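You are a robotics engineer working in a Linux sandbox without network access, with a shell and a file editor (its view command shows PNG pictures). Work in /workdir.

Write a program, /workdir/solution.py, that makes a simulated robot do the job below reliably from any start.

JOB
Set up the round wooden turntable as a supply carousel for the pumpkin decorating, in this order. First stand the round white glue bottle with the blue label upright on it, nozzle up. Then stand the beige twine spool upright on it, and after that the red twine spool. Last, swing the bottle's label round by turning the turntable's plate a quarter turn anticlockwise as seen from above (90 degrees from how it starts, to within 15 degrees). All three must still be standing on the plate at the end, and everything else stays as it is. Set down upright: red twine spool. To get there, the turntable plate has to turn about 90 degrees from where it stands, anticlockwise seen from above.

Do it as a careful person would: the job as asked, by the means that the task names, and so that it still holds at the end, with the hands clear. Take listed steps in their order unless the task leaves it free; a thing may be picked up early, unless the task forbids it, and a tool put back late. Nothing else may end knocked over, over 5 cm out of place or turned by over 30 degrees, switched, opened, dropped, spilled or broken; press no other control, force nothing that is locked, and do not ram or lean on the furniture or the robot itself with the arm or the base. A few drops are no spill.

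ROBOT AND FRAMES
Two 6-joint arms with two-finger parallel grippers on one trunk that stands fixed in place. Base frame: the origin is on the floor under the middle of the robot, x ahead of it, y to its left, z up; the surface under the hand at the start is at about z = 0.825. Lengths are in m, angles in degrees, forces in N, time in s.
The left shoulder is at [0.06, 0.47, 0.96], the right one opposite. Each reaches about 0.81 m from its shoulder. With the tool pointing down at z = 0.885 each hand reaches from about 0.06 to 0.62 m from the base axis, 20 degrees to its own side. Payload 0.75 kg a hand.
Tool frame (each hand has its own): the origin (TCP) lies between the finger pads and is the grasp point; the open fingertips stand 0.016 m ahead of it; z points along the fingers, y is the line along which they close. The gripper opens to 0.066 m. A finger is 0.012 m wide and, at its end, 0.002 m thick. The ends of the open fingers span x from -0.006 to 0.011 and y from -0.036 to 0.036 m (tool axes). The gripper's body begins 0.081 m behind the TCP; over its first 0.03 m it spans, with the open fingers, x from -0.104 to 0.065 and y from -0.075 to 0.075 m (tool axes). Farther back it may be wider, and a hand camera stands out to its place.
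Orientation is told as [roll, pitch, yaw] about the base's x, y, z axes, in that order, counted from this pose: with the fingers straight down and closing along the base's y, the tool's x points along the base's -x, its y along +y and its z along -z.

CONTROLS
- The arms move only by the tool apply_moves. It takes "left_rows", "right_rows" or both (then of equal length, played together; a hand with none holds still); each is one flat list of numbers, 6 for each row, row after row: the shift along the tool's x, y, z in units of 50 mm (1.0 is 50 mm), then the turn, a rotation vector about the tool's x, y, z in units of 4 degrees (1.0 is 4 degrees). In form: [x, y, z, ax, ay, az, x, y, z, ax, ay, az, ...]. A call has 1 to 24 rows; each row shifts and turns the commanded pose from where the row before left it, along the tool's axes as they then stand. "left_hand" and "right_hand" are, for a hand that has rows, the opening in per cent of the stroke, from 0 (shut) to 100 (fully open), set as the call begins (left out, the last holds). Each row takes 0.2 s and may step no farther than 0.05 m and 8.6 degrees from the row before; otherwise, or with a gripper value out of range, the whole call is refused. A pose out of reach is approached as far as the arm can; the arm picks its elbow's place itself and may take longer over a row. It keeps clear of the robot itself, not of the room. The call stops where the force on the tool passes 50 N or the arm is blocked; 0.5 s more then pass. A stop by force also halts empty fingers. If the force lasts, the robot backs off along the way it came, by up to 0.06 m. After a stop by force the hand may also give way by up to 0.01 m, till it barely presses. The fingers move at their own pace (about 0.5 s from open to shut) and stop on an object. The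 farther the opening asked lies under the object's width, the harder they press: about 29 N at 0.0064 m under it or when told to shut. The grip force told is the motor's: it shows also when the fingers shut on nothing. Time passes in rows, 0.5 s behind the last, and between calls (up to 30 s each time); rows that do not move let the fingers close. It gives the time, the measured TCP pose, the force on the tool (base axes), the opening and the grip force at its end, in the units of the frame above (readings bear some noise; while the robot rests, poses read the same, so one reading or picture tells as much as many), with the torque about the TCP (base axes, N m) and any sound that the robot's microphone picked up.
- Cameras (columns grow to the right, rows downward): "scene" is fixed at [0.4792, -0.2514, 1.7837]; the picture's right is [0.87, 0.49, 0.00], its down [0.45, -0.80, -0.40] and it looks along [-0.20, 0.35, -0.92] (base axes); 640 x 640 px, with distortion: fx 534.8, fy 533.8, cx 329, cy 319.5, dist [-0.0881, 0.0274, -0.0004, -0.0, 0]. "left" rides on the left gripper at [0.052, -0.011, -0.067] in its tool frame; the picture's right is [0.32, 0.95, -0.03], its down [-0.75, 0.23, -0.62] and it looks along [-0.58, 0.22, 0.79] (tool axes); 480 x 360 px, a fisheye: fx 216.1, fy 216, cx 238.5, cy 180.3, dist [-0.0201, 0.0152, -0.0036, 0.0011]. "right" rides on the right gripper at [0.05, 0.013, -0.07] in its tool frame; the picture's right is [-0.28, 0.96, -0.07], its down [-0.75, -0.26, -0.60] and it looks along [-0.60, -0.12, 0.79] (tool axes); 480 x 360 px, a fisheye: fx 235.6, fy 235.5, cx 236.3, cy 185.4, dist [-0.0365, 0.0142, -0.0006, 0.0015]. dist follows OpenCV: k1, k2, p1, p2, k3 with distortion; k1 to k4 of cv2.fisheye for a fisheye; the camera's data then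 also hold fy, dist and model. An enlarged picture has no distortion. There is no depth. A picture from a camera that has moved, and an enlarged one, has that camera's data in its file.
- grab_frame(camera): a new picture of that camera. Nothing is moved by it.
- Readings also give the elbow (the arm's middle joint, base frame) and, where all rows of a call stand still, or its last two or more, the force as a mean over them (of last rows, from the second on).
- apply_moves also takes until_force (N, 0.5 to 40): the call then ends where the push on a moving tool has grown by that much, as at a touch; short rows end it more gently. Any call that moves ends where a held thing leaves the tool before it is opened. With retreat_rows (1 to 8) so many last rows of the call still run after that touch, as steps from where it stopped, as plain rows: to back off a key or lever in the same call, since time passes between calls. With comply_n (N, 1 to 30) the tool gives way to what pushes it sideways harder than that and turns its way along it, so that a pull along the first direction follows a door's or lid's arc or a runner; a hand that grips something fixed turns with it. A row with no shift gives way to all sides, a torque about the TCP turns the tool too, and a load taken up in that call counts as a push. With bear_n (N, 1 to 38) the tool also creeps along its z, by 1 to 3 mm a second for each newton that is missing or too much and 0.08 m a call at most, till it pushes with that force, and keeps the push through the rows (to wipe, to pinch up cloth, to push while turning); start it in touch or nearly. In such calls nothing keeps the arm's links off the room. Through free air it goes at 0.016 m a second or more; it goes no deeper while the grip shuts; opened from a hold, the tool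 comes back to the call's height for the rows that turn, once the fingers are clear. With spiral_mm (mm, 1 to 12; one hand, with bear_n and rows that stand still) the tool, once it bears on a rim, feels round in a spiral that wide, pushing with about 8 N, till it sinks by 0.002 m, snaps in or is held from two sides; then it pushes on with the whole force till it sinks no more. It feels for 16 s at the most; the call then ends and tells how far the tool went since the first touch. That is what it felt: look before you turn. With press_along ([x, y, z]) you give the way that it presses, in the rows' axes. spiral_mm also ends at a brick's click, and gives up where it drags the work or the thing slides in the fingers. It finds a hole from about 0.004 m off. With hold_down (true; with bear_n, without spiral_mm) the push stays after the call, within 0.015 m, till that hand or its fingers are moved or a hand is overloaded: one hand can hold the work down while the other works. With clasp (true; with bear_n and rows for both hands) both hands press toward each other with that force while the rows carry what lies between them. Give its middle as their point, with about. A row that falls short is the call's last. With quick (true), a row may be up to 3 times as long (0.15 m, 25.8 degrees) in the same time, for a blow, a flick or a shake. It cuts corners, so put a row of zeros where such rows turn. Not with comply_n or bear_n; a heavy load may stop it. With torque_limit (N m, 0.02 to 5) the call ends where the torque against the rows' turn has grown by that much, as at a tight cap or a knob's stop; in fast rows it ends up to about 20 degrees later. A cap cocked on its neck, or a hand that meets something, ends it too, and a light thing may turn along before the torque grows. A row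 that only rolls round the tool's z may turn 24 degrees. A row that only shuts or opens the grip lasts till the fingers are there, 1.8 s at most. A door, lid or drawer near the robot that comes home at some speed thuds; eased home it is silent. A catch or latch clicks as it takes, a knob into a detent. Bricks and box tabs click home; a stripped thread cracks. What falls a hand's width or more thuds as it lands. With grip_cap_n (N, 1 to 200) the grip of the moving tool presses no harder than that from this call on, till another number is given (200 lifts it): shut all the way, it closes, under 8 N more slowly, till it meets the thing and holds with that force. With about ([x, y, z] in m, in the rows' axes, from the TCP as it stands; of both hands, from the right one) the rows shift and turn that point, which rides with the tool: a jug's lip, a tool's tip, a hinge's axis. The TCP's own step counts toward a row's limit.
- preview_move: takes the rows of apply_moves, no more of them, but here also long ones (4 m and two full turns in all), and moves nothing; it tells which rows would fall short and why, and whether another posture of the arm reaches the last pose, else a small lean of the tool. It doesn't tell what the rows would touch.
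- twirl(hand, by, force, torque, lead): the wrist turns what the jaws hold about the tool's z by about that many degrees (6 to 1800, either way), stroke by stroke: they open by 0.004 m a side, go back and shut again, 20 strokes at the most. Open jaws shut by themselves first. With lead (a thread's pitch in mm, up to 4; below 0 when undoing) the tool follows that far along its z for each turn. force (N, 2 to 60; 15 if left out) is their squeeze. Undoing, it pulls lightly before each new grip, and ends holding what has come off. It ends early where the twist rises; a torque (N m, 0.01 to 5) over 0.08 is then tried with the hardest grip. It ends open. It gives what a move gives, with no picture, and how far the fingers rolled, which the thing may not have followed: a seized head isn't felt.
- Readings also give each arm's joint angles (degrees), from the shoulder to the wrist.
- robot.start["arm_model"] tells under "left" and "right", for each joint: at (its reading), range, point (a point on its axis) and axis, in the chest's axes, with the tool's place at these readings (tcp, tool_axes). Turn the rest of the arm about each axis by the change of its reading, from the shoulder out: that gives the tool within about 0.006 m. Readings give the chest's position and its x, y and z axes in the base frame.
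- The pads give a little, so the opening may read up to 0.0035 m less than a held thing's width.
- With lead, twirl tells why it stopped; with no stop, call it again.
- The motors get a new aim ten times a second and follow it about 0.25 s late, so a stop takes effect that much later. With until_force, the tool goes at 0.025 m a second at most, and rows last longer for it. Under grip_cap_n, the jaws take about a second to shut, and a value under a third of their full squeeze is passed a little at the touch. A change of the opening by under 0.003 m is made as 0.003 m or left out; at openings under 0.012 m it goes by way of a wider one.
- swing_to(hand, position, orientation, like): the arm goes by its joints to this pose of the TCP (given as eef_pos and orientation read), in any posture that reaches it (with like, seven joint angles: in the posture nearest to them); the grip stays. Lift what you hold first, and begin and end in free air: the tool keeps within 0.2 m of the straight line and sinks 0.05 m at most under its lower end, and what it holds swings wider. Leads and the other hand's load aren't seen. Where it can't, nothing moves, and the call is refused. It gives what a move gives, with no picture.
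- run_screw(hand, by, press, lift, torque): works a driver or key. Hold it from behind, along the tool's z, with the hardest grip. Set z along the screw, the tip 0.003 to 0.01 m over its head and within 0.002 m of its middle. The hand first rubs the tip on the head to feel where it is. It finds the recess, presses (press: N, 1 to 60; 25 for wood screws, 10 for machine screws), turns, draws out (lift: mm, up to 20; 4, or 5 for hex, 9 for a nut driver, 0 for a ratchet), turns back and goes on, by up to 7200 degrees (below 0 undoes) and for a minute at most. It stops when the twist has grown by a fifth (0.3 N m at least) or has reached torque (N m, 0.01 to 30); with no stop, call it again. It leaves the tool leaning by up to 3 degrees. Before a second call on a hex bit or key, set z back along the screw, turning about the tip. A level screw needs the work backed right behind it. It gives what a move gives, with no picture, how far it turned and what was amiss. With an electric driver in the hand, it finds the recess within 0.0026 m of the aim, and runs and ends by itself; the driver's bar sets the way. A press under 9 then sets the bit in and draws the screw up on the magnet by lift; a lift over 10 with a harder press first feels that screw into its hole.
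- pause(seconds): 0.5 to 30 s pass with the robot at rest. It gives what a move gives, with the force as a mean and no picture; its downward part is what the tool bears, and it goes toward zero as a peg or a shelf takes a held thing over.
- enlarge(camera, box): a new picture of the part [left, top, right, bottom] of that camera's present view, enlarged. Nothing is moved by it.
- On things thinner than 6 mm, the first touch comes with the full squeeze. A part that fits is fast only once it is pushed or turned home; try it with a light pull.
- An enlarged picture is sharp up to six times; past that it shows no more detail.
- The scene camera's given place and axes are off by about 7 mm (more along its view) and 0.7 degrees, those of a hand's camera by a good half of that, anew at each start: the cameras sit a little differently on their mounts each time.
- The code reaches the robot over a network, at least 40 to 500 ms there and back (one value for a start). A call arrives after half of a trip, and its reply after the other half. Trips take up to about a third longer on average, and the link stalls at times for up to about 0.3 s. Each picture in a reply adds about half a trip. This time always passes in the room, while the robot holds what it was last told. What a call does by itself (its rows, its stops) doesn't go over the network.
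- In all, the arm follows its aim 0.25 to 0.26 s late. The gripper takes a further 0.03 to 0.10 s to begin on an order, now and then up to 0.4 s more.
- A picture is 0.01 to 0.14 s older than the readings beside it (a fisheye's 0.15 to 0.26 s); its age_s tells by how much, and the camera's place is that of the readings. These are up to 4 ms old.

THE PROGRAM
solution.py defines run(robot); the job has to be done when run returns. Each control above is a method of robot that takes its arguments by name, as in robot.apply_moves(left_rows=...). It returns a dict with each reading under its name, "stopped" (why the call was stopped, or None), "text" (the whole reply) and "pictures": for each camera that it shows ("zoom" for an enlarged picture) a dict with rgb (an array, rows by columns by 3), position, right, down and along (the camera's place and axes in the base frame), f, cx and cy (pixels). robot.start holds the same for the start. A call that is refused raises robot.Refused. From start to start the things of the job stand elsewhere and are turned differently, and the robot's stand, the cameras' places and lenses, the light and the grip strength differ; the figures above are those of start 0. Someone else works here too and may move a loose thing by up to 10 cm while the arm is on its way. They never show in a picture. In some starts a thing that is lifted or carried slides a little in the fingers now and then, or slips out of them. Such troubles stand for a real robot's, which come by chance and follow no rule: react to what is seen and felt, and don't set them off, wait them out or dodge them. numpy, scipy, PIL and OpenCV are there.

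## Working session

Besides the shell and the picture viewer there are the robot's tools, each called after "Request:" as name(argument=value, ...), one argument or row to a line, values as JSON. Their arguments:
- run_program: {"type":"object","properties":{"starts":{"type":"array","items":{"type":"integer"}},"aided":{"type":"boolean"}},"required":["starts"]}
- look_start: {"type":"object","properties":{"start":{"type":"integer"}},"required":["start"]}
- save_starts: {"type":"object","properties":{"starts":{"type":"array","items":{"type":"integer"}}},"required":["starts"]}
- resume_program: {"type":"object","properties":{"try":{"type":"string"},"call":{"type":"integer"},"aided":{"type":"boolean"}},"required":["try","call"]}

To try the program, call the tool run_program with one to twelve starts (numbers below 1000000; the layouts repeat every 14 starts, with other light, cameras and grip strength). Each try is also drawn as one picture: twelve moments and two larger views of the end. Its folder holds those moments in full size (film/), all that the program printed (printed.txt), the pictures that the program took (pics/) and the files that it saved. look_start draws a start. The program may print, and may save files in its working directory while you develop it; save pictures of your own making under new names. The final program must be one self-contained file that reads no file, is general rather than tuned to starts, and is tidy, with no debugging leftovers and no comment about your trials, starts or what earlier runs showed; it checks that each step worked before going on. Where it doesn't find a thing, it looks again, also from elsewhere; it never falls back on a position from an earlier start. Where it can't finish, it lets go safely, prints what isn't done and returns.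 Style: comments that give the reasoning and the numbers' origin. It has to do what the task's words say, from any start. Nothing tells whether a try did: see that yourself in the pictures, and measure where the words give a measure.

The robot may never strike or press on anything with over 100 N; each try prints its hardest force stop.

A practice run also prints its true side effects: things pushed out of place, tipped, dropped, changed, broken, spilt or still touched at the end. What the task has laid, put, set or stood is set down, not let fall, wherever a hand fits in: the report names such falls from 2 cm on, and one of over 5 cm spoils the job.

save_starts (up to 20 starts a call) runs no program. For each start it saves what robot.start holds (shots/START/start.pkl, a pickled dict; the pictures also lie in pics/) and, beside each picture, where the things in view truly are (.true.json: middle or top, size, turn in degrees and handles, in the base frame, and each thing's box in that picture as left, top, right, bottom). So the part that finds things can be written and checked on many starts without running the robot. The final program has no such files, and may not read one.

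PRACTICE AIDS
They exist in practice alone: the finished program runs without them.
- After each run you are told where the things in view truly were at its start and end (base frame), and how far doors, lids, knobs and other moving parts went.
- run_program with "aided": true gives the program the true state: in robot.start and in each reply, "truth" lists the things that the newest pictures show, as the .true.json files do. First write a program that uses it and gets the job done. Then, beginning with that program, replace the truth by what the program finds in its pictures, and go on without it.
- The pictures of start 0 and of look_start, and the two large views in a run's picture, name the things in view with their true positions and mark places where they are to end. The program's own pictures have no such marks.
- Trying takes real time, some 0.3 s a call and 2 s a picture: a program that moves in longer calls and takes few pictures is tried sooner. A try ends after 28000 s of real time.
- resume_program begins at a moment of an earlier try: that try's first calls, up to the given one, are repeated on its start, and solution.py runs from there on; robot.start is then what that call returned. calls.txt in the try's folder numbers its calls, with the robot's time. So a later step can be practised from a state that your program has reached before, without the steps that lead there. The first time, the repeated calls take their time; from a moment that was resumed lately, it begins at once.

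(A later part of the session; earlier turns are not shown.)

```bash
cd /workdir && ls && ls parts dev runs && wc -l parts/*.py && cat dev/build.sh dev/harness.py
```

```text
__pycache__
dev
parts
pics
runs
shots
solution.py
start0
v
dev:
build.sh
exp1.py
exp2.py
exp3.py
exp4.py
exp5.py
harness.py
labels.pkl
lib.py
parts_v1
t1.py
t10.py
t2.py
t3.py
t4.py
t5.py
t6.py
t7.py
t8.py
t9.py
tru.py

parts:
10_base.py
20_kin.py
30_arm.py
40_shapes.py
50_view.py
60_world.py
70_plan.py
80_job.py

runs:
004_start0
005_start0
005_start2
005_start46
005_start9
006_start28
007_start28
008_start1
008_start13
008_start3
008_start4
008_start5
   90 parts/10_base.py
   67 parts/20_kin.py
   96 parts/30_arm.py
  130 parts/40_shapes.py
   99 parts/50_view.py
  427 parts/60_world.py
  214 parts/70_plan.py
  329 parts/80_job.py
 1452 total
#!/bin/sh
cd /workdir; cat parts/*.py > solution.py; [ "$1" = final ] || cat dev/harness.py >> solution.py; python3 -m py_compile solution.py


# ---- development harness (not part of the final program)
import pickle, time, traceback, functools
_run = run
def run(robot):
    np.set_printoptions(precision=1, suppress=True, linewidth=200)
    out = open('log.txt', 'w'); tape = []; S = {'clock': 0, 'depth': 0}; T = {}
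    N = {'turntable':'turntable','glue bottle':'craft glue bottle','beige spool':'jute twine spool','red spool':'red twine spool'}
    def P(*a): print(f"{len(tape):3d} {S['clock']:5.1f}", ' ' * S['depth'], *a, file=out, flush=True)
    class Rec:
        start = robot.start; Refused = robot.Refused
        def __getattr__(s, n):
            def f(**k):
                try: r = getattr(robot, n)(**k)
                except robot.Refused as e: tape.append((n, k, str(e))); P('REFUSED', n, e); raise
                tape.append((n, k, r)); S['clock'] = r.get('clock', S['clock'])
                for t in r.get('truth', []): T[t['name']] = t
                if 'left_ft_force' in r: S['r'] = r
                if r.get('stopped'): P('STOPPED', n, r['stopped'])
                for key in r:
                    if 'sound' in key or 'hear' in key: P('SOUND', r[key])
                return r
            return f
    def est(w, t):
        if not t.support: return t.name[:3] + ':lost'
        m, a, r, l = w.where(t); q = T.get(N[t.name])
        if t is w.plate: m = m + UP * l / 2
        s = f"{t.name[:3]}:{t.support[0]}{'L' if t.lying else ''}"
        s += f"e{(m - q.get('centre', q.get('top'))) * 1000}" if q else f"{m * 1000}"
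        if t.support in HANDS: s += f" tilt{np.arccos(a[2, 2]) / DEG:.1f}/{q and q.get('tilt')} in{w.part(w.mean, (t, 'pose'))[[0, 1, 2, 3, 4]] * [1e3, 1e3, 1e3, 57.3, 57.3]}"
        return s
    def hook(cls, name, after=None, before=None):
        f = getattr(cls, name); f = getattr(f, '__wrapped__', f)
        @functools.wraps(f)
        def g(self, *a, **k):
            if before: P(name, before(self, *a, **k))
            t0 = time.process_time(); S['depth'] += 1
            try: r = f(self, *a, **k)
            except Setback as e:
                if not getattr(e, 'told', 0): P('SETBACK', name, e); e.told = 1
                raise
            finally: S['depth'] -= 1
            if after: P(name, after(self, r, *a, **k), f'({time.process_time() - t0:.1f}s)' if time.process_time() - t0 > 1.5 else '')
            return r
        setattr(cls, name, g)
    def shares(w, v):
        if 'on_view' in globals(): on_view(w, v, len(tape))
        return ' '.join('-' if (x := t.support and w.share(v, t, w.mean)) is None else f'{x:.2f}' for t in [w.plate] + w.things)
    F = lambda arm: np.array(S['r'][arm.hand + '_ft_force'])
    hook(World, 'update', lambda w, r, v: f"{v.camera} [{shares(w, v)}] " + ' '.join(est(w, t) for t in r))
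    hook(World, 'find', lambda w, r, v, t: f"{v.camera} {bool(r)} [{shares(w, v)}] {est(w, t)}")
    hook(Job, 'overview', lambda j, r: f"missing {[t.name for t in r]} turned {j.turned / DEG:.1f} true {T.get('turntable plate', {}).get('now')}")
    for n in ('pick_up', 'put_down'): hook(Job, n, before=lambda j, t: t.name)
    hook(Job, 'turn_plate', before=lambda j, a: a / DEG); hook(Job, 'back_off', before=lambda j: '')
    hook(Job, 'swing', lambda j, r, arm, q: f"{arm.hand} q{q / DEG} d{(arm.joints - q) / DEG}")
    hook(Job, 'line', lambda j, r, arm, p, a, **k: f"{arm.hand} {p * 1000} d{(j.world.tool(arm.hand)[0] - p) * 1000} F{F(arm)} q{arm.joints / DEG}")
    hook(Job, 'lower_to_touch', lambda j, r, arm, d: f"{j.world.tool(arm.hand)[0] * 1000} F{F(arm)} foot " + (f"{(j.world.where(t)[0][2] - j.world.where(t)[3] / 2 - j.world.height('plate')) * 1000:.1f} true {T.get(N[t.name], {}).get('foot_top_z')} {T.get('turntable', {}).get('top')}" if (t := j.world.held_by(arm.hand)) else ''))
    hook(Arm, 'set_fingers', lambda a, r, p: f"{a.hand} {p} width {a.width}")
    _cheapest = Planner.cheapest
    def ch(options, complaint): S['cost'] = min([o[0] for o in options], default=np.inf); return _cheapest(options, complaint)
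    Planner.cheapest = staticmethod(ch)
    hook(Planner, 'grip', lambda p, r, t: f"cost {S['cost']:.2f} {r[0].hand} off{(r[1] - p.world.where(t)[0]) * 1000} z{r[2][:, 2] * 57.3}")
    hook(Planner, 'spot', lambda p, r, arm, t: f"cost {S['cost']:.2f} off{r[0] * 1000} axis{r[1]}")
    hook(Planner, 'stroke', lambda p, r, a: f"cost {S['cost']:.2f} {r[0].hand} bearing {r[1] / DEG:.0f} z{r[2][:, 2] * 57.3} by {r[3] / DEG:.0f}")
    try: _run(Rec())
    except Exception: P(traceback.format_exc()); raise
    finally:
        if 'on_view' not in globals(): pickle.dump((robot.start, tape), open('tape.pkl', 'wb'))
```

```bash
cd /workdir && cat parts/10_base.py parts/20_kin.py parts/30_arm.py parts/40_shapes.py
```

```text
"""Stand the glue bottle and two twine spools on the turntable, then turn its plate a quarter turn.

The readings of the hands are degrees off and no height is known beforehand, so one estimate holds
the table's height, the things' places and sizes, and the errors of the cameras and arms. Every
picture refines it through the outlines of the things. Grips and places are chosen by trying
candidates against the arms' reach and the room around them.
"""
import contextlib
import itertools

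import cv2
import numpy as np
from scipy.spatial.transform import Rotation

UP = np.array([0.0, 0.0, 1.0])
DEG = np.pi / 180
TOOL_DOWN = np.diag([-1.0, 1.0, -1.0])  # the tool's axes at orientation [0, 0, 0]
STROKE = 0.066                          # the gripper's full opening
TIP = 0.016                             # the fingertips stand this far ahead of the TCP
HANDS = ("left", "right")


class Setback(Exception):
    """A step did not work; it may be tried again after a new look."""


def unit(v):
    return v / np.maximum(np.linalg.norm(v, axis=-1, keepdims=True), 1e-12)


def dot(a, b):
    return np.sum(a * b, axis=-1)


def wrap(angle, period=2 * np.pi):
    return (angle + period / 2) % period - period / 2


def level(heading):
    """The level unit vector(s) with this heading."""
    return np.stack([np.cos(heading), np.sin(heading), np.zeros_like(heading)], axis=-1)


def heading_of(v):
    return np.arctan2(v[..., 1], v[..., 0])


def turn(vector):
    """The rotation matrix (or a stack of them) for rotation vectors."""
    return Rotation.from_rotvec(vector).as_matrix()


def turn_vector(matrix):
    return Rotation.from_matrix(matrix).as_rotvec()


def aligning(a, b):
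    """The least rotation that takes the direction a to b."""
    return turn(unit(np.cross(a, b)) * np.arccos(np.clip(a @ b, -1, 1)))


def about(axis, angles):
    """A stack of rotations about one coordinate axis (0, 1 or 2)."""
    i, j = (axis + 1) % 3, (axis + 2) % 3
    out = np.zeros(np.shape(angles) + (3, 3))
    out[..., axis, axis] = 1
    out[..., i, i] = out[..., j, j] = np.cos(angles)
    out[..., j, i] = np.sin(angles)
    out[..., i, j] = -out[..., j, i]
    return out


def apply(matrices, vectors):
    return np.einsum("...ij,...j->...i", matrices, vectors)


def inverse(matrices):
    return np.swapaxes(matrices, -1, -2)


def grid(*values):
    """All combinations of the values, as one flat array for each."""
    return [column.ravel() for column in np.meshgrid(*values, indexing="ij")]


def leaning(heading, tilt):
    """The axes of a tool whose fingers point down and, by `tilt`, toward the heading."""
    return about(2, heading) @ about(1, -tilt) @ TOOL_DOWN


# ------------------------------------------------------------------------------------ kinematics

class Chain:
    """One arm's joints: waist, shoulder, elbow and a wrist of three axes that meet in a point."""

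    USED = [0, 1, 3, 4, 5, 6]  # the third of the seven readings is a fixed joint
    FLANGE = np.array([[0.0, 0, 1], [0, 1, 0], [-1, 0, 0]])  # the tool's z lies along the last link

    def __init__(self, model, chest):
        points = np.array(model["point"]) + chest
        self.shoulder = points[1]
        self.upper = np.linalg.norm(points[3] - points[1])
        self.fore = np.linalg.norm(points[5] - points[3])
        self.last = np.linalg.norm(np.array(model["tcp"]) + chest - points[5])
        self.range = np.array(model["range"])[self.USED] * DEG
        # The left arm mirrors the right one: its waist and rolls count the other way.
        side = np.sign(model["axis"][0][2])
        self.signs = np.array([side, 1, 1, side, 1, side])
        # The upper arm is cranked: it leans forward by this much at a shoulder reading of zero.
        upper = points[3] - points[1]
        ahead = level(side * model["at"][0] * DEG)
        self.crank = np.arctan2(upper @ ahead, upper[2]) - model["at"][1] * DEG

    def frames(self, joints):
        """The axes of the six links, and the places of elbow, wrist and TCP."""
        q = np.moveaxis(joints * self.signs, -1, 0)
        angles = [q[0], q[1] + self.crank - np.pi / 2, q[2] - self.crank, q[3], q[4], q[5]]
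        steps = [about(axis, angle) for axis, angle in zip((2, 1, 1, 0, 1, 0), angles)]
        links = list(itertools.accumulate(steps, np.matmul))
        elbow = self.shoulder + self.upper * links[1][..., 0]
        wrist = elbow + self.fore * links[2][..., 0]
        return links, elbow, wrist, wrist + self.last * links[5][..., 0]

    def pose(self, joints):
        links, _, _, tcp = self.frames(joints)
        return tcp, links[5] @ self.FLANGE

    def solve(self, place, axes, near, offsets=0.0):
        """Joints for poses (elbow up) and the angle left to the nearest limit (below 0: no reach).

        Of the wrist's two ways to a pose it takes the one nearer to `near`. `offsets` is what the
        joints truly have beyond their readings.
        """
        wrist = place - self.last * axes[..., 2] - self.shoulder
        span = np.linalg.norm(wrist, axis=-1)
        cosine = (span ** 2 - self.upper ** 2 - self.fore ** 2) / (2 * self.upper * self.fore)
        bend = np.arccos(np.clip(cosine, -1, 1))
        rise = np.arcsin(wrist[..., 2] / span) + np.arctan2(
            self.fore * np.sin(bend), self.upper + self.fore * np.cos(bend))
        waist = heading_of(wrist)
        rest = inverse(about(2, waist) @ about(1, bend - rise)) @ axes @ self.FLANGE.T
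        ways = []
        for sign in (1, -1):
            roll = np.arctan2(sign * rest[..., 1, 0], -sign * rest[..., 2, 0])
            pitch = sign * np.arccos(np.clip(rest[..., 0, 0], -1, 1))
            end = inverse(about(0, roll) @ about(1, pitch)) @ rest
            ways.append(self.signs * np.stack(
                [waist, np.pi / 2 - rise - self.crank, bend + self.crank, roll, pitch,
                 np.arctan2(end[..., 2, 1], end[..., 1, 1])], axis=-1) - offsets)
        spare = [np.minimum(q - self.range[:, 0], self.range[:, 1] - q).min(-1) for q in ways]
        cost = [np.abs(q - near)[..., [3, 5]].sum(-1) + 100 * (s < 0) for q, s in zip(ways, spare)]
        first = cost[0] <= cost[1]
        # A straight elbow is a limit as well: 1 cm of stretch that is left counts as 0.1 rad.
        spare = np.minimum(np.where(first, *spare), (self.upper + self.fore - 0.002 - span) / 0.1)
        return np.where(first[..., None], *ways), spare


# ---------------------------------------------------------------------------------------- motion

class Arm:
    """Moves one arm so that its readings arrive where they are wanted, in spite of soft joints."""

    ROW_SHIFT, ROW_TURN = 0.05, 4 * DEG            # the units of a row
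    LAGGING = np.array([1, 1, 1, 0, 1, 0], bool)   # the two rolls bear no weight and hardly lag

    def __init__(self, robot, hand):
        self.robot, self.hand = robot, hand
        self.chain = Chain(robot.start["arm_model"][hand], np.array(robot.start["chest position"]))
        self.trim = np.zeros((2, 6))  # what the lag had beyond the rule, counting down and up
        self.way = np.zeros(6, int)   # 1 where a joint last counted up
        self.note(robot.start)
        self.aim = self.joints        # the commanded joints; only a guess until they are anchored
        self.anchored = False

    def note(self, reply):
        self.joints = np.array(reply[self.hand + "_joint angles"])[Chain.USED] * DEG
        self.width = reply[self.hand + "_gripper_width"]
        if reply["stopped"]:
            self.aim, self.anchored = self.joints + self.lag(self.joints), False
            raise Setback(f"the {self.hand} arm stopped: {reply['stopped']}")

    def call(self, control, **arguments):
        try:
            self.note(getattr(self.robot, control)(**arguments))
        except self.robot.Refused as refusal:
            raise Setback(f"the {self.hand} arm's move was refused: {refusal}") from refusal

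    def lag(self, joints):
        """How far each joint stays behind its command, for the way that it last went.

        The figures (degrees) are command less reading for this kind of arm. Friction and sag add
        up when a joint lifts, and at the shoulder both grow with the links' levers.
        """
        links, elbow, wrist, tcp = self.chain.frames(joints)
        levers = np.diff([self.chain.shoulder, elbow, wrist, tcp], axis=0) @ links[0][:, 0]
        load = levers @ [5.0, 2.3, 1.4]
        rule = np.array([[-0.15, -0.9 - load, -0.9, 0, -0.35, 0],
                         [0.15, 0.2 - 0.38 * load, 0.1, 0, 0.2, 0]]) * DEG
        return (rule + self.trim)[self.way, np.arange(6)]

    def aim_for(self, joints, before):
        """The command that brings the joints there from `before`."""
        moving = np.abs(joints - before) > 0.03 * DEG
        self.way = np.where(moving, joints > before, self.way).astype(int)
        return joints + self.lag(joints)

    def learn(self, wanted):
        """After a move through free air, what is missing is lag that the rule did not foresee."""
        index = self.way, np.arange(6)
        missing = np.where(self.LAGGING & self.anchored, wanted - self.joints, 0)
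        self.trim[index] = np.clip(self.trim[index] + missing, -1.5 * DEG, 1.5 * DEG)

    def anchor(self):
        """Rows count from the last command, which no reading tells; a swing on the spot sets it."""
        aim = self.joints + self.lag(self.joints)
        place, axes = self.chain.pose(aim)
        # Roll is taken from what yaw and pitch leave, which stays exact for a level tool too.
        turned = axes @ TOOL_DOWN
        yaw = heading_of(turned[:, 0])
        pitch = np.arctan2(-turned[2, 0], np.hypot(*turned[:2, 0]))
        rest = (about(2, yaw) @ about(1, pitch)).T @ turned
        orientation = np.array([np.arctan2(rest[2, 1], rest[1, 1]), pitch, yaw]) / DEG
        self.call("swing_to", hand=self.hand, position=place.tolist(),
                  orientation=orientation.tolist(), like=np.insert(aim / DEG, 2, 0).tolist())
        self.aim, self.anchored = aim, True

    def follow(self, path):
        """Pass through these joint angles, one set a row."""
        before, aim, rows = self.joints, self.aim, []
        for joints in path:
            last, aim, before = aim, self.aim_for(joints, before), joints
            # A joint that reverses makes the command jump, which may take more than one row.
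            steps = [self.chain.pose(last)]
            steps += between(steps[0], self.chain.pose(aim), 0.045, 8 * DEG)
            rows += [[*((p1 - p0) @ a0 / self.ROW_SHIFT), *(turn_vector(a0.T @ a1) / self.ROW_TURN)]
                     for (p0, a0), (p1, a1) in zip(steps, steps[1:])]
        for first in range(0, len(rows), 24):
            self.call("apply_moves", **{self.hand + "_rows": np.ravel(rows[first:first + 24]).tolist()})
        self.aim = aim

    def set_fingers(self, percent):
        """Move the fingers only; three still rows cover their 0.5 s stroke and a late start."""
        self.call("apply_moves", **{self.hand + "_rows": [0] * 18, self.hand + "_hand": percent})


def between(start, end, shift, angle):
    """Poses on the straight way after `start` up to `end`, at most this shift and angle apart."""
    (p0, a0), (p1, a1) = start, end
    whole = turn_vector(a1 @ a0.T)
    count = int(max(np.linalg.norm(p1 - p0) / shift, np.linalg.norm(whole) / angle)) + 1
    return [(p0 + s * (p1 - p0), turn(s * whole) @ a0) for s in np.arange(1, count + 1) / count]


# ---------------------------------------------------------------------------------------- shapes

def finger_balls(opening):
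    """The two fingers as balls (x, y, z, radius in tool axes): wedges that grow behind the tips."""
    balls = []
    for back in (0.003, 0.012, 0.024, 0.038, 0.056, 0.076):
        thick, wide = 0.0015 + 0.125 * back, 0.006 + 0.3 * back
        for side, across in itertools.product((-1, 1), (-1, 0, 1)):
            balls.append([0.002 + across * (wide - thick), side * (opening / 2 + thick), TIP - back, thick])
    return np.array(balls)


# The rest of a hand: the rail (0.15 m wide, from 0.081 m behind the TCP), the camera on the +x
# side, the bracket on the -x side, and the wrist.
HAND_BALLS = np.array(
    [[x, y, -0.1, 0.021] for x in (-0.016, 0.016) for y in np.linspace(-0.058, 0.058, 5)]
    + [[0.051, y, -0.077, 0.016] for y in (-0.013, 0.013)]
    + [[-0.055, 0, -0.12, 0.022], [-0.088, 0, -0.112, 0.031], [0, 0, -0.14, 0.04], [0, 0, -0.19, 0.04]])


def posed(balls, place, axes):
    """Balls given in a frame, seen from outside it; the frame may be a stack of frames."""
    centres = place[..., None, :] + balls[..., :3] @ inverse(axes)
    return np.concatenate([centres, np.broadcast_to(balls[..., 3:], centres.shape[:-1] + (1,))], axis=-1)


def arm_balls(chain, joints):
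    """The hand (without fingers), forearm and upper arm as balls in the base frame."""
    links, elbow, _, tcp = chain.frames(joints)
    link = np.array([[along, 0, 0, 0.042] for along in np.linspace(0.06, 0.3, 5)])
    return np.concatenate([posed(HAND_BALLS, tcp, links[5] @ Chain.FLANGE), posed(link, elbow, links[2]),
                           posed(link, chain.shoulder, links[1])], axis=-2)


class Thing:
    """A round thing. Its own frame has the origin at its middle, z toward its top and x to its label.

    radius and slender (length over radius) are (typical value, spread): first guesses that the
    pictures replace. parts are cylinders (from, to, width), in shares of its length and radius; ends
    are the widths of its two rims; patches are the label's blue fields (from, to, degrees from, to).
    """

    def __init__(self, name, colour, radius, slender, ends, parts=((0, 1, 1),), patches=(), pedestal=0.0):
        self.name, self.colour, self.guess = name, colour, np.transpose([radius, slender])
        self.ends, self.parts, self.patches, self.pedestal = ends, parts, patches, pedestal
        self.support = None  # "table", "plate" or the hand that holds it; None while it is lost
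        self.lying = False
        self.roll_spread = (15 if patches else 0.1) * DEG  # only a label makes the roll matter

    def outline(self, eye, radius, length):
        """The silhouette seen from `eye` (a stack of places, in the thing's frame)."""
        ring = level(np.linspace(0, 2 * np.pi, 72 if self.pedestal else 20, endpoint=False))
        for share, width, facing in zip((0, self.parts[-1][1]), self.ends, (-1, 1)):
            # A rim is on the silhouette where just one of the two faces that meet there is in view.
            out = ring if width > 0.5 else ring[::4]
            points = out * width * radius + (share - 0.5) * length * UP
            shown = (dot(eye - points, out) > 0) != (facing * (eye - points)[..., 2] > 0)
            yield points, np.cross(UP, out), out + facing * UP, shown
        for (low, high, width), side in itertools.product(() if self.pedestal else self.parts, (-1, 1)):
            grazing = width * radius[..., 0] / np.linalg.norm(eye[..., :2], axis=-1)
            out = level(heading_of(eye) + side * np.arccos(np.clip(grazing, 0, 1)))
            shares = np.linspace(low, high, int(12 * (high - low)) + 3)[1:-1, None]
            yield out * width * radius + (shares - 0.5) * length * UP, UP, out, grazing < 1

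    def label(self, eye, radius, length):
        """The borders of the blue fields, where they face `eye`."""
        for low, high, first, last in self.patches:
            arc = level(np.linspace(first, last, int((last - first) / 17) + 2)[1:-1] * DEG)
            shares = np.linspace(low, high, int(20 * (high - low)) + 3)[1:-1, None]
            borders = [(arc, share, np.cross(UP, arc), facing * UP) for share, facing in ((low, -1), (high, 1))]
            borders += [(level(angle * DEG), shares, UP, level((angle + facing * 90) * DEG))
                        for angle, facing in ((first, -1), (last, 1))]
            for out, share, tangent, outward in borders:
                points = out * radius + (share - 0.5) * length * UP
                yield points, tangent, outward, dot(unit(eye - points), out) > 0.2

    def core(self, eye, radius, length):
        """The mouth of a spool's core. It tells a standing spool from one that lies along the sight."""
        out, facing = level(np.arange(8) * 45 * DEG), np.sign(eye[..., 2:])
        points = 0.3 * out * radius + facing * length / 2 * UP
        yield points, np.cross(UP, out), out, (facing * unit(eye - points))[..., 2] > 0.35

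    def edges(self, eye, radius, length):
        """For each kind of edge: the colour inside it, its points, their normals and their weights.

        A point weighs nothing where it does not show, and little where the edge runs along the sight.
        """
        eye, radius, length = eye[:, None], radius[:, None, None], length[:, None, None]
        marks = [] if self.pedestal else [(self.label, "blue") if self.patches else (self.core, "hole")]
        for kind, colour in [(self.outline, self.colour)] + marks:
            pieces = []
            for points, tangent, outward, shown in kind(eye, radius, length):
                normals = np.cross(tangent, unit(points - eye))
                normals *= np.sign(dot(normals, outward))[..., None]
                pieces.append((np.broadcast_to(points, normals.shape), unit(normals),
                               shown * np.linalg.norm(normals, axis=-1)))
            yield colour, *(np.concatenate(part, axis=1) for part in zip(*pieces))

    def balls(self, radius, length):
        """The thing as balls in its own frame, with small ones for the corner round its foot."""
        balls = [[*(0.75 * radius * level(angle) + (0.25 * radius - length / 2) * UP), 0.25 * radius]
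                 for angle in np.arange(6) * 60 * DEG]
        for low, high, width in self.parts:
            inset = min(width * radius, (high - low) * length / 2)
            heights = np.linspace((low - 0.5) * length + inset, (high - 0.5) * length - inset, 4)
            balls += [[0, 0, height, width * radius] for height in np.unique(heights.round(4))]
        return np.array(balls)


def behind_cylinder(eye, sights, radius, length):
    """Whether a cylinder round the z axis cuts the sights (vectors from `eye`) short."""
    square = np.maximum(dot(sights[..., :2], sights[..., :2]), 1e-12)
    nearest = -dot(eye[..., :2], sights[..., :2]) / square
    half = np.sqrt(np.maximum(nearest ** 2 - (dot(eye[..., :2], eye[..., :2]) - radius ** 2) / square, 0))
    ends = [(side * length / 2 - eye[..., 2]) / (sights[..., 2] + 1e-12) for side in (-1, 1)]
    enter, leave = np.maximum(nearest - half, np.minimum(*ends)), np.minimum(nearest + half, np.maximum(*ends))
    return np.maximum(enter, 0) < np.minimum(leave, 1)


def things_of_the_job():
    """The plate, then the things in the order in which they go on it; proportions are from pictures."""
    return [
        Thing("turntable", "wood", (0.16, 0.025), (0.118, 0.004), (1, 1), pedestal=0.136),
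        Thing("glue bottle", "pale", (0.023, 0.002), (6.6, 0.08), (0.88, 0.15),
              parts=((0, 0.77, 1), (0.83, 0.9, 0.58), (0.9, 1.035, 0.22)),
              patches=((0.11, 0.169, -60, 60), (0.436, 0.673, -60, 60), (0.58, 0.645, 77, 160), (0.58, 0.645, -160, -77))),
        Thing("beige spool", "beige", (0.023, 0.002), (4.1, 0.25), (0.92, 0.92)),
        Thing("red spool", "red", (0.023, 0.002), (4.1, 0.25), (0.92, 0.92))]
```

```bash
cd /workdir && cat parts/50_view.py; sed -n 1,250p parts/60_world.py
```

```text
# -------------------------------------------------------------------------------------- pictures

def ramp(value, zero, one):
    return np.clip((value - zero) / (one - zero), 0, 1)


def band(value, zero, one, still_one, zero_again):
    return ramp(value, zero, one) * ramp(value, zero_again, still_one)


class View:
    """One picture with its lens, and maps (0 to 1) of what each pixel's colour could belong to."""

    def __init__(self, picture, arm=None):
        self.camera = arm.hand if arm else "scene"
        self.joints = arm.joints if arm else None
        self.place, self.axes = camera_pose(picture)
        self.fisheye = picture.get("model") == "fisheye"
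        self.f = picture["f"]
        self.scale = np.array([self.f, picture.get("fy", self.f)])
        self.middle = np.array([picture["cx"], picture["cy"]])
        # Both lens models come down to a table of the image radius by the angle off the axis
        # (the tangential terms are far under a pixel).
        k = picture.get("dist", np.zeros(5))
        self.angles = np.linspace(0, (95 if self.fisheye else 55) * DEG, 400)
        plain = self.angles if self.fisheye else np.tan(self.angles)
        self.radii = plain * np.polyval([*k[3::-1], 1] if self.fisheye else [k[4], k[1], k[0], 1], plain ** 2)
        self.image, self.maps = self.colours(picture["rgb"])
        self.maps["open"] = np.ones(self.image.shape[:2], np.float32)
        if self.fisheye:  # black outside its image circle
            black = cv2.morphologyEx(np.uint8(picture["rgb"].max(2) < 10), cv2.MORPH_OPEN, np.ones((5, 5)))
            self.maps["open"] -= cv2.dilate(black, np.ones((9, 9)))

    @staticmethod
    def colours(rgb):
        """Colours count relative to the table's white paper, which takes out light and colour cast."""
        image = cv2.GaussianBlur(rgb.astype(np.float32), (0, 0), 0.8)
        unclipped = image[image.max(2) < 250]
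        # Nothing else that is large has as much blue in it as the paper.
        image /= np.median(unclipped[unclipped[:, 2] >= np.percentile(unclipped[:, 2], 92)], axis=0)
        red, green, blue = cv2.split(cv2.GaussianBlur(image, (0, 0), 0.7))
        warm = (red - blue) / (red + blue + 0.05)
        hue = (green - blue) / np.maximum(red - blue, 0.01)  # 0 for red, 0.5 for orange, 1 for yellow
        maps = {"wood": band(hue, 0.3, 0.42, 1.15, 1.4) * band(warm, 0.04, 0.1, 0.4, 0.48)
                * np.maximum(ramp(green, 0.55, 0.7), ramp(warm, 0.15, 0.2)),
                "beige": band(hue, 0.12, 0.22, 0.52, 0.64) * band(warm, 0.03, 0.06, 0.18, 0.25)
                * band(green, 0.1, 0.18, 0.72, 0.85),
                "red": ramp(warm, 0.2, 0.35) * ramp(hue, 0.34, 0.25),
                "blue": ramp(warm, -0.1, -0.2) * ramp((blue - green) / (blue + 0.05), 0.12, 0.25)}
        maps["pale"] = np.maximum(ramp(warm, 0.09, 0.05) * ramp(blue, 0.3, 0.45), maps["blue"])
        return image, {name: values.astype(np.float32) for name, values in maps.items()}

    def pixels(self, points):
        """Where points given in the camera's axes show."""
        off = np.maximum(np.hypot(points[..., 0], points[..., 1]), 1e-9)
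        radius = np.interp(np.arctan2(off, points[..., 2]), self.angles, self.radii, right=10.0)
        return points[..., :2] * (radius / off)[..., None] * self.scale + self.middle

    def rays(self, pixels):
        """The directions, in the camera's axes, in which pixels look."""
        flat = (pixels - self.middle) / self.scale
        angle = np.interp(np.linalg.norm(flat, axis=-1), self.radii, self.angles)[..., None]
        return np.concatenate([unit(flat) * np.sin(angle), np.cos(angle)], axis=-1)

    def sample(self, name, pixels):
        """A map (or with None the picture) at a two-dimensional array of pixels; 0 outside."""
        return cv2.remap(self.maps[name] if name else self.image, pixels.astype(np.float32), None, cv2.INTER_LINEAR)

    def cover(self, balls):
        """Mark as hidden what lies behind the hull of these balls (camera's axes)."""
        ahead = unit(balls[:, :3])
        across = unit(np.cross(ahead, [0.0, 1.0, 0.0]))
        rim = np.concatenate([balls[:, :3] + balls[:, 3:] * apply(turn(angle * ahead), across)
                              for angle in np.arange(8) * 45 * DEG])
        rim = rim[unit(rim)[:, 2] > np.cos(self.angles[-1])]
        if len(rim) > 2:
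            cv2.fillConvexPoly(self.maps["open"], cv2.convexHull(np.int32(self.pixels(rim).round())), 0)

    def fingertip(self, expected, side):
        """The pixel of an open finger's top inner corner, if it stands against a light ground."""
        left, top = np.int32(expected) - 30  # a mount that is 12 mm off shifts it by about 30 px
        window = self.image[max(top, 0):top + 75, max(left, 0):left + 60].max(2)
        dark, light = np.percentile(window, [10, 90])
        if min(left, top) < 0 or light < 2.2 * dark:
            return None
        _, labels = cv2.connectedComponents(np.uint8(window < (dark + light) / 2))
        rows, columns = np.nonzero(labels == np.bincount(labels[labels > 0]).argmax())
        # A finger ends in a point; anything dark that joins it makes the top blunt or cuts it off.
        if rows.min() < 3 or np.sum(rows < rows.min() + 6) > 150:
            return None
        columns = columns[rows <= rows.min() + 1]
        return np.array([left + (columns.max() if side < 0 else columns.min()), top + rows.min()], float)


def camera_pose(picture):
    u, _, vt = np.linalg.svd(np.transpose([picture["right"], picture["down"], picture["along"]]))
    return np.array(picture["position"]), u @ vt


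# -------------------------------------------------------------------------------------- estimate

class World:
    """All that is known, as one Gaussian over named groups of numbers (an iterated Kalman filter).

    Methods that take `states` work on a stack of candidate state vectors at once.
    """

    SEEN, FOUND = 0.5, 0.62  # the shares of its edges that a thing must show where expected, and elsewhere
    ON_ITS_SIDE = np.array([[0.0, 0, 1], [0, -1, 0], [1, 0, 0]])

    def __init__(self, start, arms):
        self.arms = arms
        self.plate, *self.things = things_of_the_job()
        self.mean, self.cov, self.slots = np.zeros(0), np.zeros((0, 0)), {}
        self.random = np.random.default_rng(0)
        self.assume("table", 0.78, [0.07])  # a work table's height, and no more than that
        self.assume("scene", 0, [0.007, 0.007, 0.012] + [0.6 * DEG] * 3)
        self.mounts = {}
        for hand in HANDS:
            # A hand's error of 2 to 6 degrees acts like offsets of the joints, mostly in the wrist.
            self.assume((hand, "joints"), 0, np.array([1, 1, 1.5, 3, 3, 3]) * DEG)
            self.assume((hand, "stand"), 0, [0.004] * 3)
            self.assume((hand, "mount"), 0, [0.004] * 3 + [0.4 * DEG] * 3)
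            self.renew_posture(hand)
            tool = Rotation.from_euler("xyz", start[hand + "_orientation"], degrees=True).as_matrix() @ TOOL_DOWN
            place, axes = camera_pose(start["pictures"][hand])
            self.mounts[hand] = (place - start[hand + "_eef_pos"]) @ tool, tool.T @ axes
        self.tips_seen = set()
        for thing in [self.plate] + self.things:
            self.assume((thing, "size"), *thing.guess)
            self.assume((thing, "pose"), 0, [1.0] * 6)

    def assume(self, name, mean, spread):
        """Forget what was known of a group of numbers, and start from this."""
        if name not in self.slots:
            self.slots[name] = len(self.mean) + np.arange(len(spread))
            self.mean, self.cov = np.pad(self.mean, (0, len(spread))), np.pad(self.cov, (0, len(spread)))
        slot = self.slots[name]
        self.mean[slot] = mean
        self.cov[slot, :] = self.cov[:, slot] = 0
        self.cov[slot, slot] = np.square(spread)

    def renew_posture(self, hand):
        """Sag and play add an error of their own in each posture."""
        self.assume((hand, "posture"), 0, [0.002] * 3 + [0.5 * DEG] * 3)

    def rest(self, thing, support, middle, heading=None, roll=0.0, spread=0.02):
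        """Take it that the thing stands about there or, given the heading of its top, lies there.

        Its pose is a place and three turns about its own axes, of which x is up when it lies.
        """
        thing.support, thing.lying = support, heading is not None
        self.assume((thing, "pose"), [*middle[:2], 0, heading or 0.0, 0, roll],
                    [spread, spread, 0.0005, (8 if thing.lying else 0.3) * DEG, 0.3 * DEG, thing.roll_spread])

    def hold(self, thing, hand):
        """Take it that the fingers have shut on the thing, which centres and squares it between them."""
        middle, axes, _, _ = self.where(thing)
        tcp, tool = self.tool(hand)
        axes = tool.T @ axes
        pitch = np.arctan2(axes[0, 2], axes[2, 2])
        thing.support, thing.lying = hand, False
        self.assume((thing, "pose"), [*(middle - tcp) @ tool * [1, 0, 1], 0, pitch, heading_of(axes[:, 0] @ about(1, pitch))],
                    [0.003, 0.0015, 0.003, 2 * DEG, 2 * DEG, thing.roll_spread])

    def release(self, thing, support):
        """Take it that the thing stays as the hand had it, upright or on its side."""
        middle, axes, _, _ = self.where(thing)
        heading = None if axes[2, 2] > 0.7 else heading_of(axes[:, 2])
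        unrolled = np.eye(3) if heading is None else self.ON_ITS_SIDE @ about(0, heading)
        self.rest(thing, support, middle, heading, heading_of(axes[:, 0] @ unrolled), spread=0.006)

    def spin(self, angle):
        """Take it that the plate has turned by about this much, with all that stands on it."""
        centre = self.where(self.plate)[0]
        for thing in self.things:
            middle, axes, _, _ = self.where(thing)
            self.rest(thing, "plate", centre + about(2, angle) @ (middle - centre), None,
                      heading_of(axes[:, 0]) + angle, spread=0.01)

    def loosen(self, thing, shift):
        """Allow for a move of the thing by about this much, and a turn that moves its ends as far."""
        swing = shift / 0.06
        if thing.support in HANDS:
            spread = [shift, 0.1 * shift, shift, 0.2 * swing, swing, 4 * swing * thing.roll_spread]
        else:
            spread = [shift, shift, 0, thing.lying * swing, 0, 8 * swing * thing.roll_spread]
        slot = self.slots[thing, "pose"]
        self.cov[slot, slot] += np.square(spread)

    # ---- from numbers to poses

    def part(self, states, name):
        return states[..., self.slots[name]]

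    def height(self, support, states=None):
        """The height of the table or of the plate's top."""
        states = self.mean if states is None else states
        if support == "table":
            return self.part(states, "table")[..., 0]
        middle, _, _, thickness = self.where(self.plate, states)
        return middle[..., 2] + thickness / 2

    def plate_top(self):
        """The middle of the plate's top, and its radius."""
        middle, _, radius, thickness = self.where(self.plate)
        return middle + thickness / 2 * UP, radius

    def held_by(self, hand):
        return next((thing for thing in self.things if thing.support == hand), None)

    def in_hand(self, thing):
        """A held thing's middle and axes in the tool's frame."""
        (tcp, tool), (middle, axes, _, _) = self.tool(thing.support), self.where(thing)
        return (middle - tcp) @ tool, tool.T @ axes

    def where(self, thing, states=None):
        """The thing's middle, axes, radius and length."""
        states = self.mean if states is None else states
        size, place = self.part(states, (thing, "size")), self.part(states, (thing, "pose"))
        radius, length = size[..., 0], size[..., 0] * size[..., 1]
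        axes = about(0, place[..., 3]) @ about(1, place[..., 4]) @ about(2, place[..., 5])
        axes = self.ON_ITS_SIDE @ axes if thing.lying else axes
        if thing.support in HANDS:
            tcp, tool = self.tool(thing.support, states=states)
            return tcp + apply(tool, place[..., :3]), tool @ axes, radius, length
        rise = thing.pedestal * radius + (radius if thing.lying else length / 2)
        return place[..., :3] + (self.height(thing.support, states) + rise)[..., None] * UP, axes, radius, length

    def tool(self, hand, joints=None, states=None):
        """The true pose of a hand, now or at these readings."""
        arm, states = self.arms[hand], self.mean if states is None else states
        offsets, stand, posture = (self.part(states, (hand, name)) for name in ("joints", "stand", "posture"))
        place, axes = arm.chain.pose((arm.joints if joints is None else joints) + offsets)
        return place + stand + posture[..., :3], turn(posture[..., 3:]) @ axes

    def joints_for(self, hand, place, axes, near):
        """The readings at which a hand is truly at these poses, and the reach that is to spare."""
        offsets, stand, posture = (self.part(self.mean, (hand, name)) for name in ("joints", "stand", "posture"))
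        return self.arms[hand].chain.solve(place - stand - posture[:3], turn(-posture[3:]) @ axes, near, offsets)

    def camera(self, view, states=None):
        """The true pose of a picture's camera."""
        states = self.mean if states is None else states
        if view.camera == "scene":
            error = self.part(states, "scene")
            return view.place + error[..., :3], turn(error[..., 3:]) @ view.axes
        tcp, tool = self.tool(view.camera, view.joints, states)
        place, axes = self.mount(view.camera, states)
        return tcp + apply(tool, place), tool @ axes

    def mount(self, hand, states):
        error, (place, axes) = self.part(states, (hand, "mount")), self.mounts[hand]
        return place + error[..., :3], turn(error[..., 3:]) @ axes

    def relative(self, view, thing, states):
        """The camera's place in the thing's frame, the turn from that frame to the camera's, and the size."""
        eye, camera = self.camera(view, states)
        middle, axes, radius, length = self.where(thing, states)
        return apply(inverse(axes), eye - middle), inverse(axes) @ camera, radius, length

    def project(self, view, points):
        eye, camera = self.camera(view)
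        return view.pixels((points - eye) @ camera)

    def on_plane(self, view, pixels, height):
        """The points at this height that the pixels show; none for those that look along or up."""
        eye, camera = self.camera(view)
        rays = view.rays(pixels) @ camera.T
        rays = rays[rays[:, 2] < -0.1]
        return eye + rays * (height - eye[2]) / rays[:, 2:]

    # ---- comparing with a picture

    def view(self, picture, hand=None):
        """A new picture, with what the robot itself hides marked."""
        view = View(picture, self.arms.get(hand))
        if hand:
            self.renew_posture(hand)
            self.find_fingertips(view)
        eye, camera = self.camera(view)
        for arm in self.arms.values():
            fingers = finger_balls(arm.width)
            groups = [posed(fingers[side * fingers[:, 1] > 0], *self.tool(arm.hand)) for side in (-1, 1)]
            if arm.hand != hand:
                groups += list(arm_balls(arm.chain, arm.joints)[:, None])
            for balls in groups:
                view.cover(posed(balls, -eye @ camera, camera.T) + [0, 0, 0, 0.002 if arm.hand == hand else 0.008])
        return view

    def find_fingertips(self, view):
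        """The open fingertips in a hand's picture tell how its camera really sits on the hand."""
        hand = view.camera
        if hand in self.tips_seen or self.arms[hand].width < STROKE - 0.001:
            return
        tips = np.array([[0.008, side * STROKE / 2, TIP] for side in (-1, 1)])

        def expected(states):
            place, axes = self.mount(hand, states)
            return view.pixels((tips - place[..., None, :]) @ axes)

        found = [view.fingertip(pixel, side) for pixel, side in zip(expected(self.mean), (-1, 1))]
        if any(pixel is None for pixel in found):
            return
        mean, cov = self.adjust(self.mean, lambda states: (expected(states) - found).reshape(-1, 4) / 1.5, 30.0)
        if np.abs(expected(mean) - found).max() < 2.5 and np.abs(self.part(mean, (hand, "mount"))[:3]).max() < 0.013:
            self.mean, self.cov = mean, cov
            self.tips_seen.add(hand)

    def edges(self, view, thing, states):
        """The thing's edges in the camera's axes; those behind other things do not count as shown."""
        eye, to_camera, radius, length = self.relative(view, thing, states)
        others = [(other, *self.relative(view, other, states)) for other in [self.plate] + self.things
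                  if other.support and other is not thing]
        for colour, points, normals, shown in thing.edges(eye, radius, length):
            points, clear = (points - eye[:, None]) @ to_camera, shown
            for other, its_eye, its_turn, its_radius, its_length in others:
                clear = clear * ~behind_cylinder(its_eye[:, None], points @ inverse(its_turn),
                                                 its_radius[:, None] + 0.002, its_length[:, None] - 0.004)
            yield colour, points, normals @ to_camera, shown, clear

    def match(self, view, thing, states, reach):
        """For each state, the numbers of edge points that fit, that are not hidden, and in all.

        The colours are compared `reach` metres inside and outside of each edge.
        """
        radius, counts = self.part(self.mean, (thing, "size"))[0], []
        for colour, points, normals, shown, clear in self.edges(view, thing, states):
            # Colours bleed by some pixels; the marks and the nozzle are too narrow for a long step.
            blur, widest = {"wood": (4, 1), "beige": (2.5, 0.6), "red": (2.5, 0.6)}.get(colour, (2, 0.18))
            step = np.maximum(min(reach, widest * radius), blur * np.linalg.norm(points, axis=-1, keepdims=True) / view.f)
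            inner, outer = (view.pixels(points + side * step * normals) for side in (-1, 1))
            if colour == "pale":  # white on white: any change of shade will do, but no blue outside
                change = np.abs(view.sample(None, inner) - view.sample(None, outer)).max(-1)
                fits = view.sample(colour, inner) * ramp(change, 0.01, 0.07) - 2 * view.sample("blue", outer)
            elif colour == "hole":  # both twines are light in the red channel
                fits = ramp(view.sample(None, inner)[..., 0] / (view.sample(None, outer)[..., 0] + 0.01), 0.9, 0.65)
            else:
                fits = view.sample(colour, inner) - view.sample(colour, outer)
            free = clear * view.sample("open", inner) * view.sample("open", outer)
            counts.append([(fits * free).sum(1), free.sum(1), shown.sum(1)])
        return np.sum(counts, axis=0)

    def evidence(self, view, thing, states, reach):
        """Edges that fit speak for a state, and those that should show but do not speak against it."""
        fitting, free, _ = self.match(view, thing, states, reach)
        return fitting - 0.25 * free

    def share(self, view, thing, state, in_view=0.35):
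```

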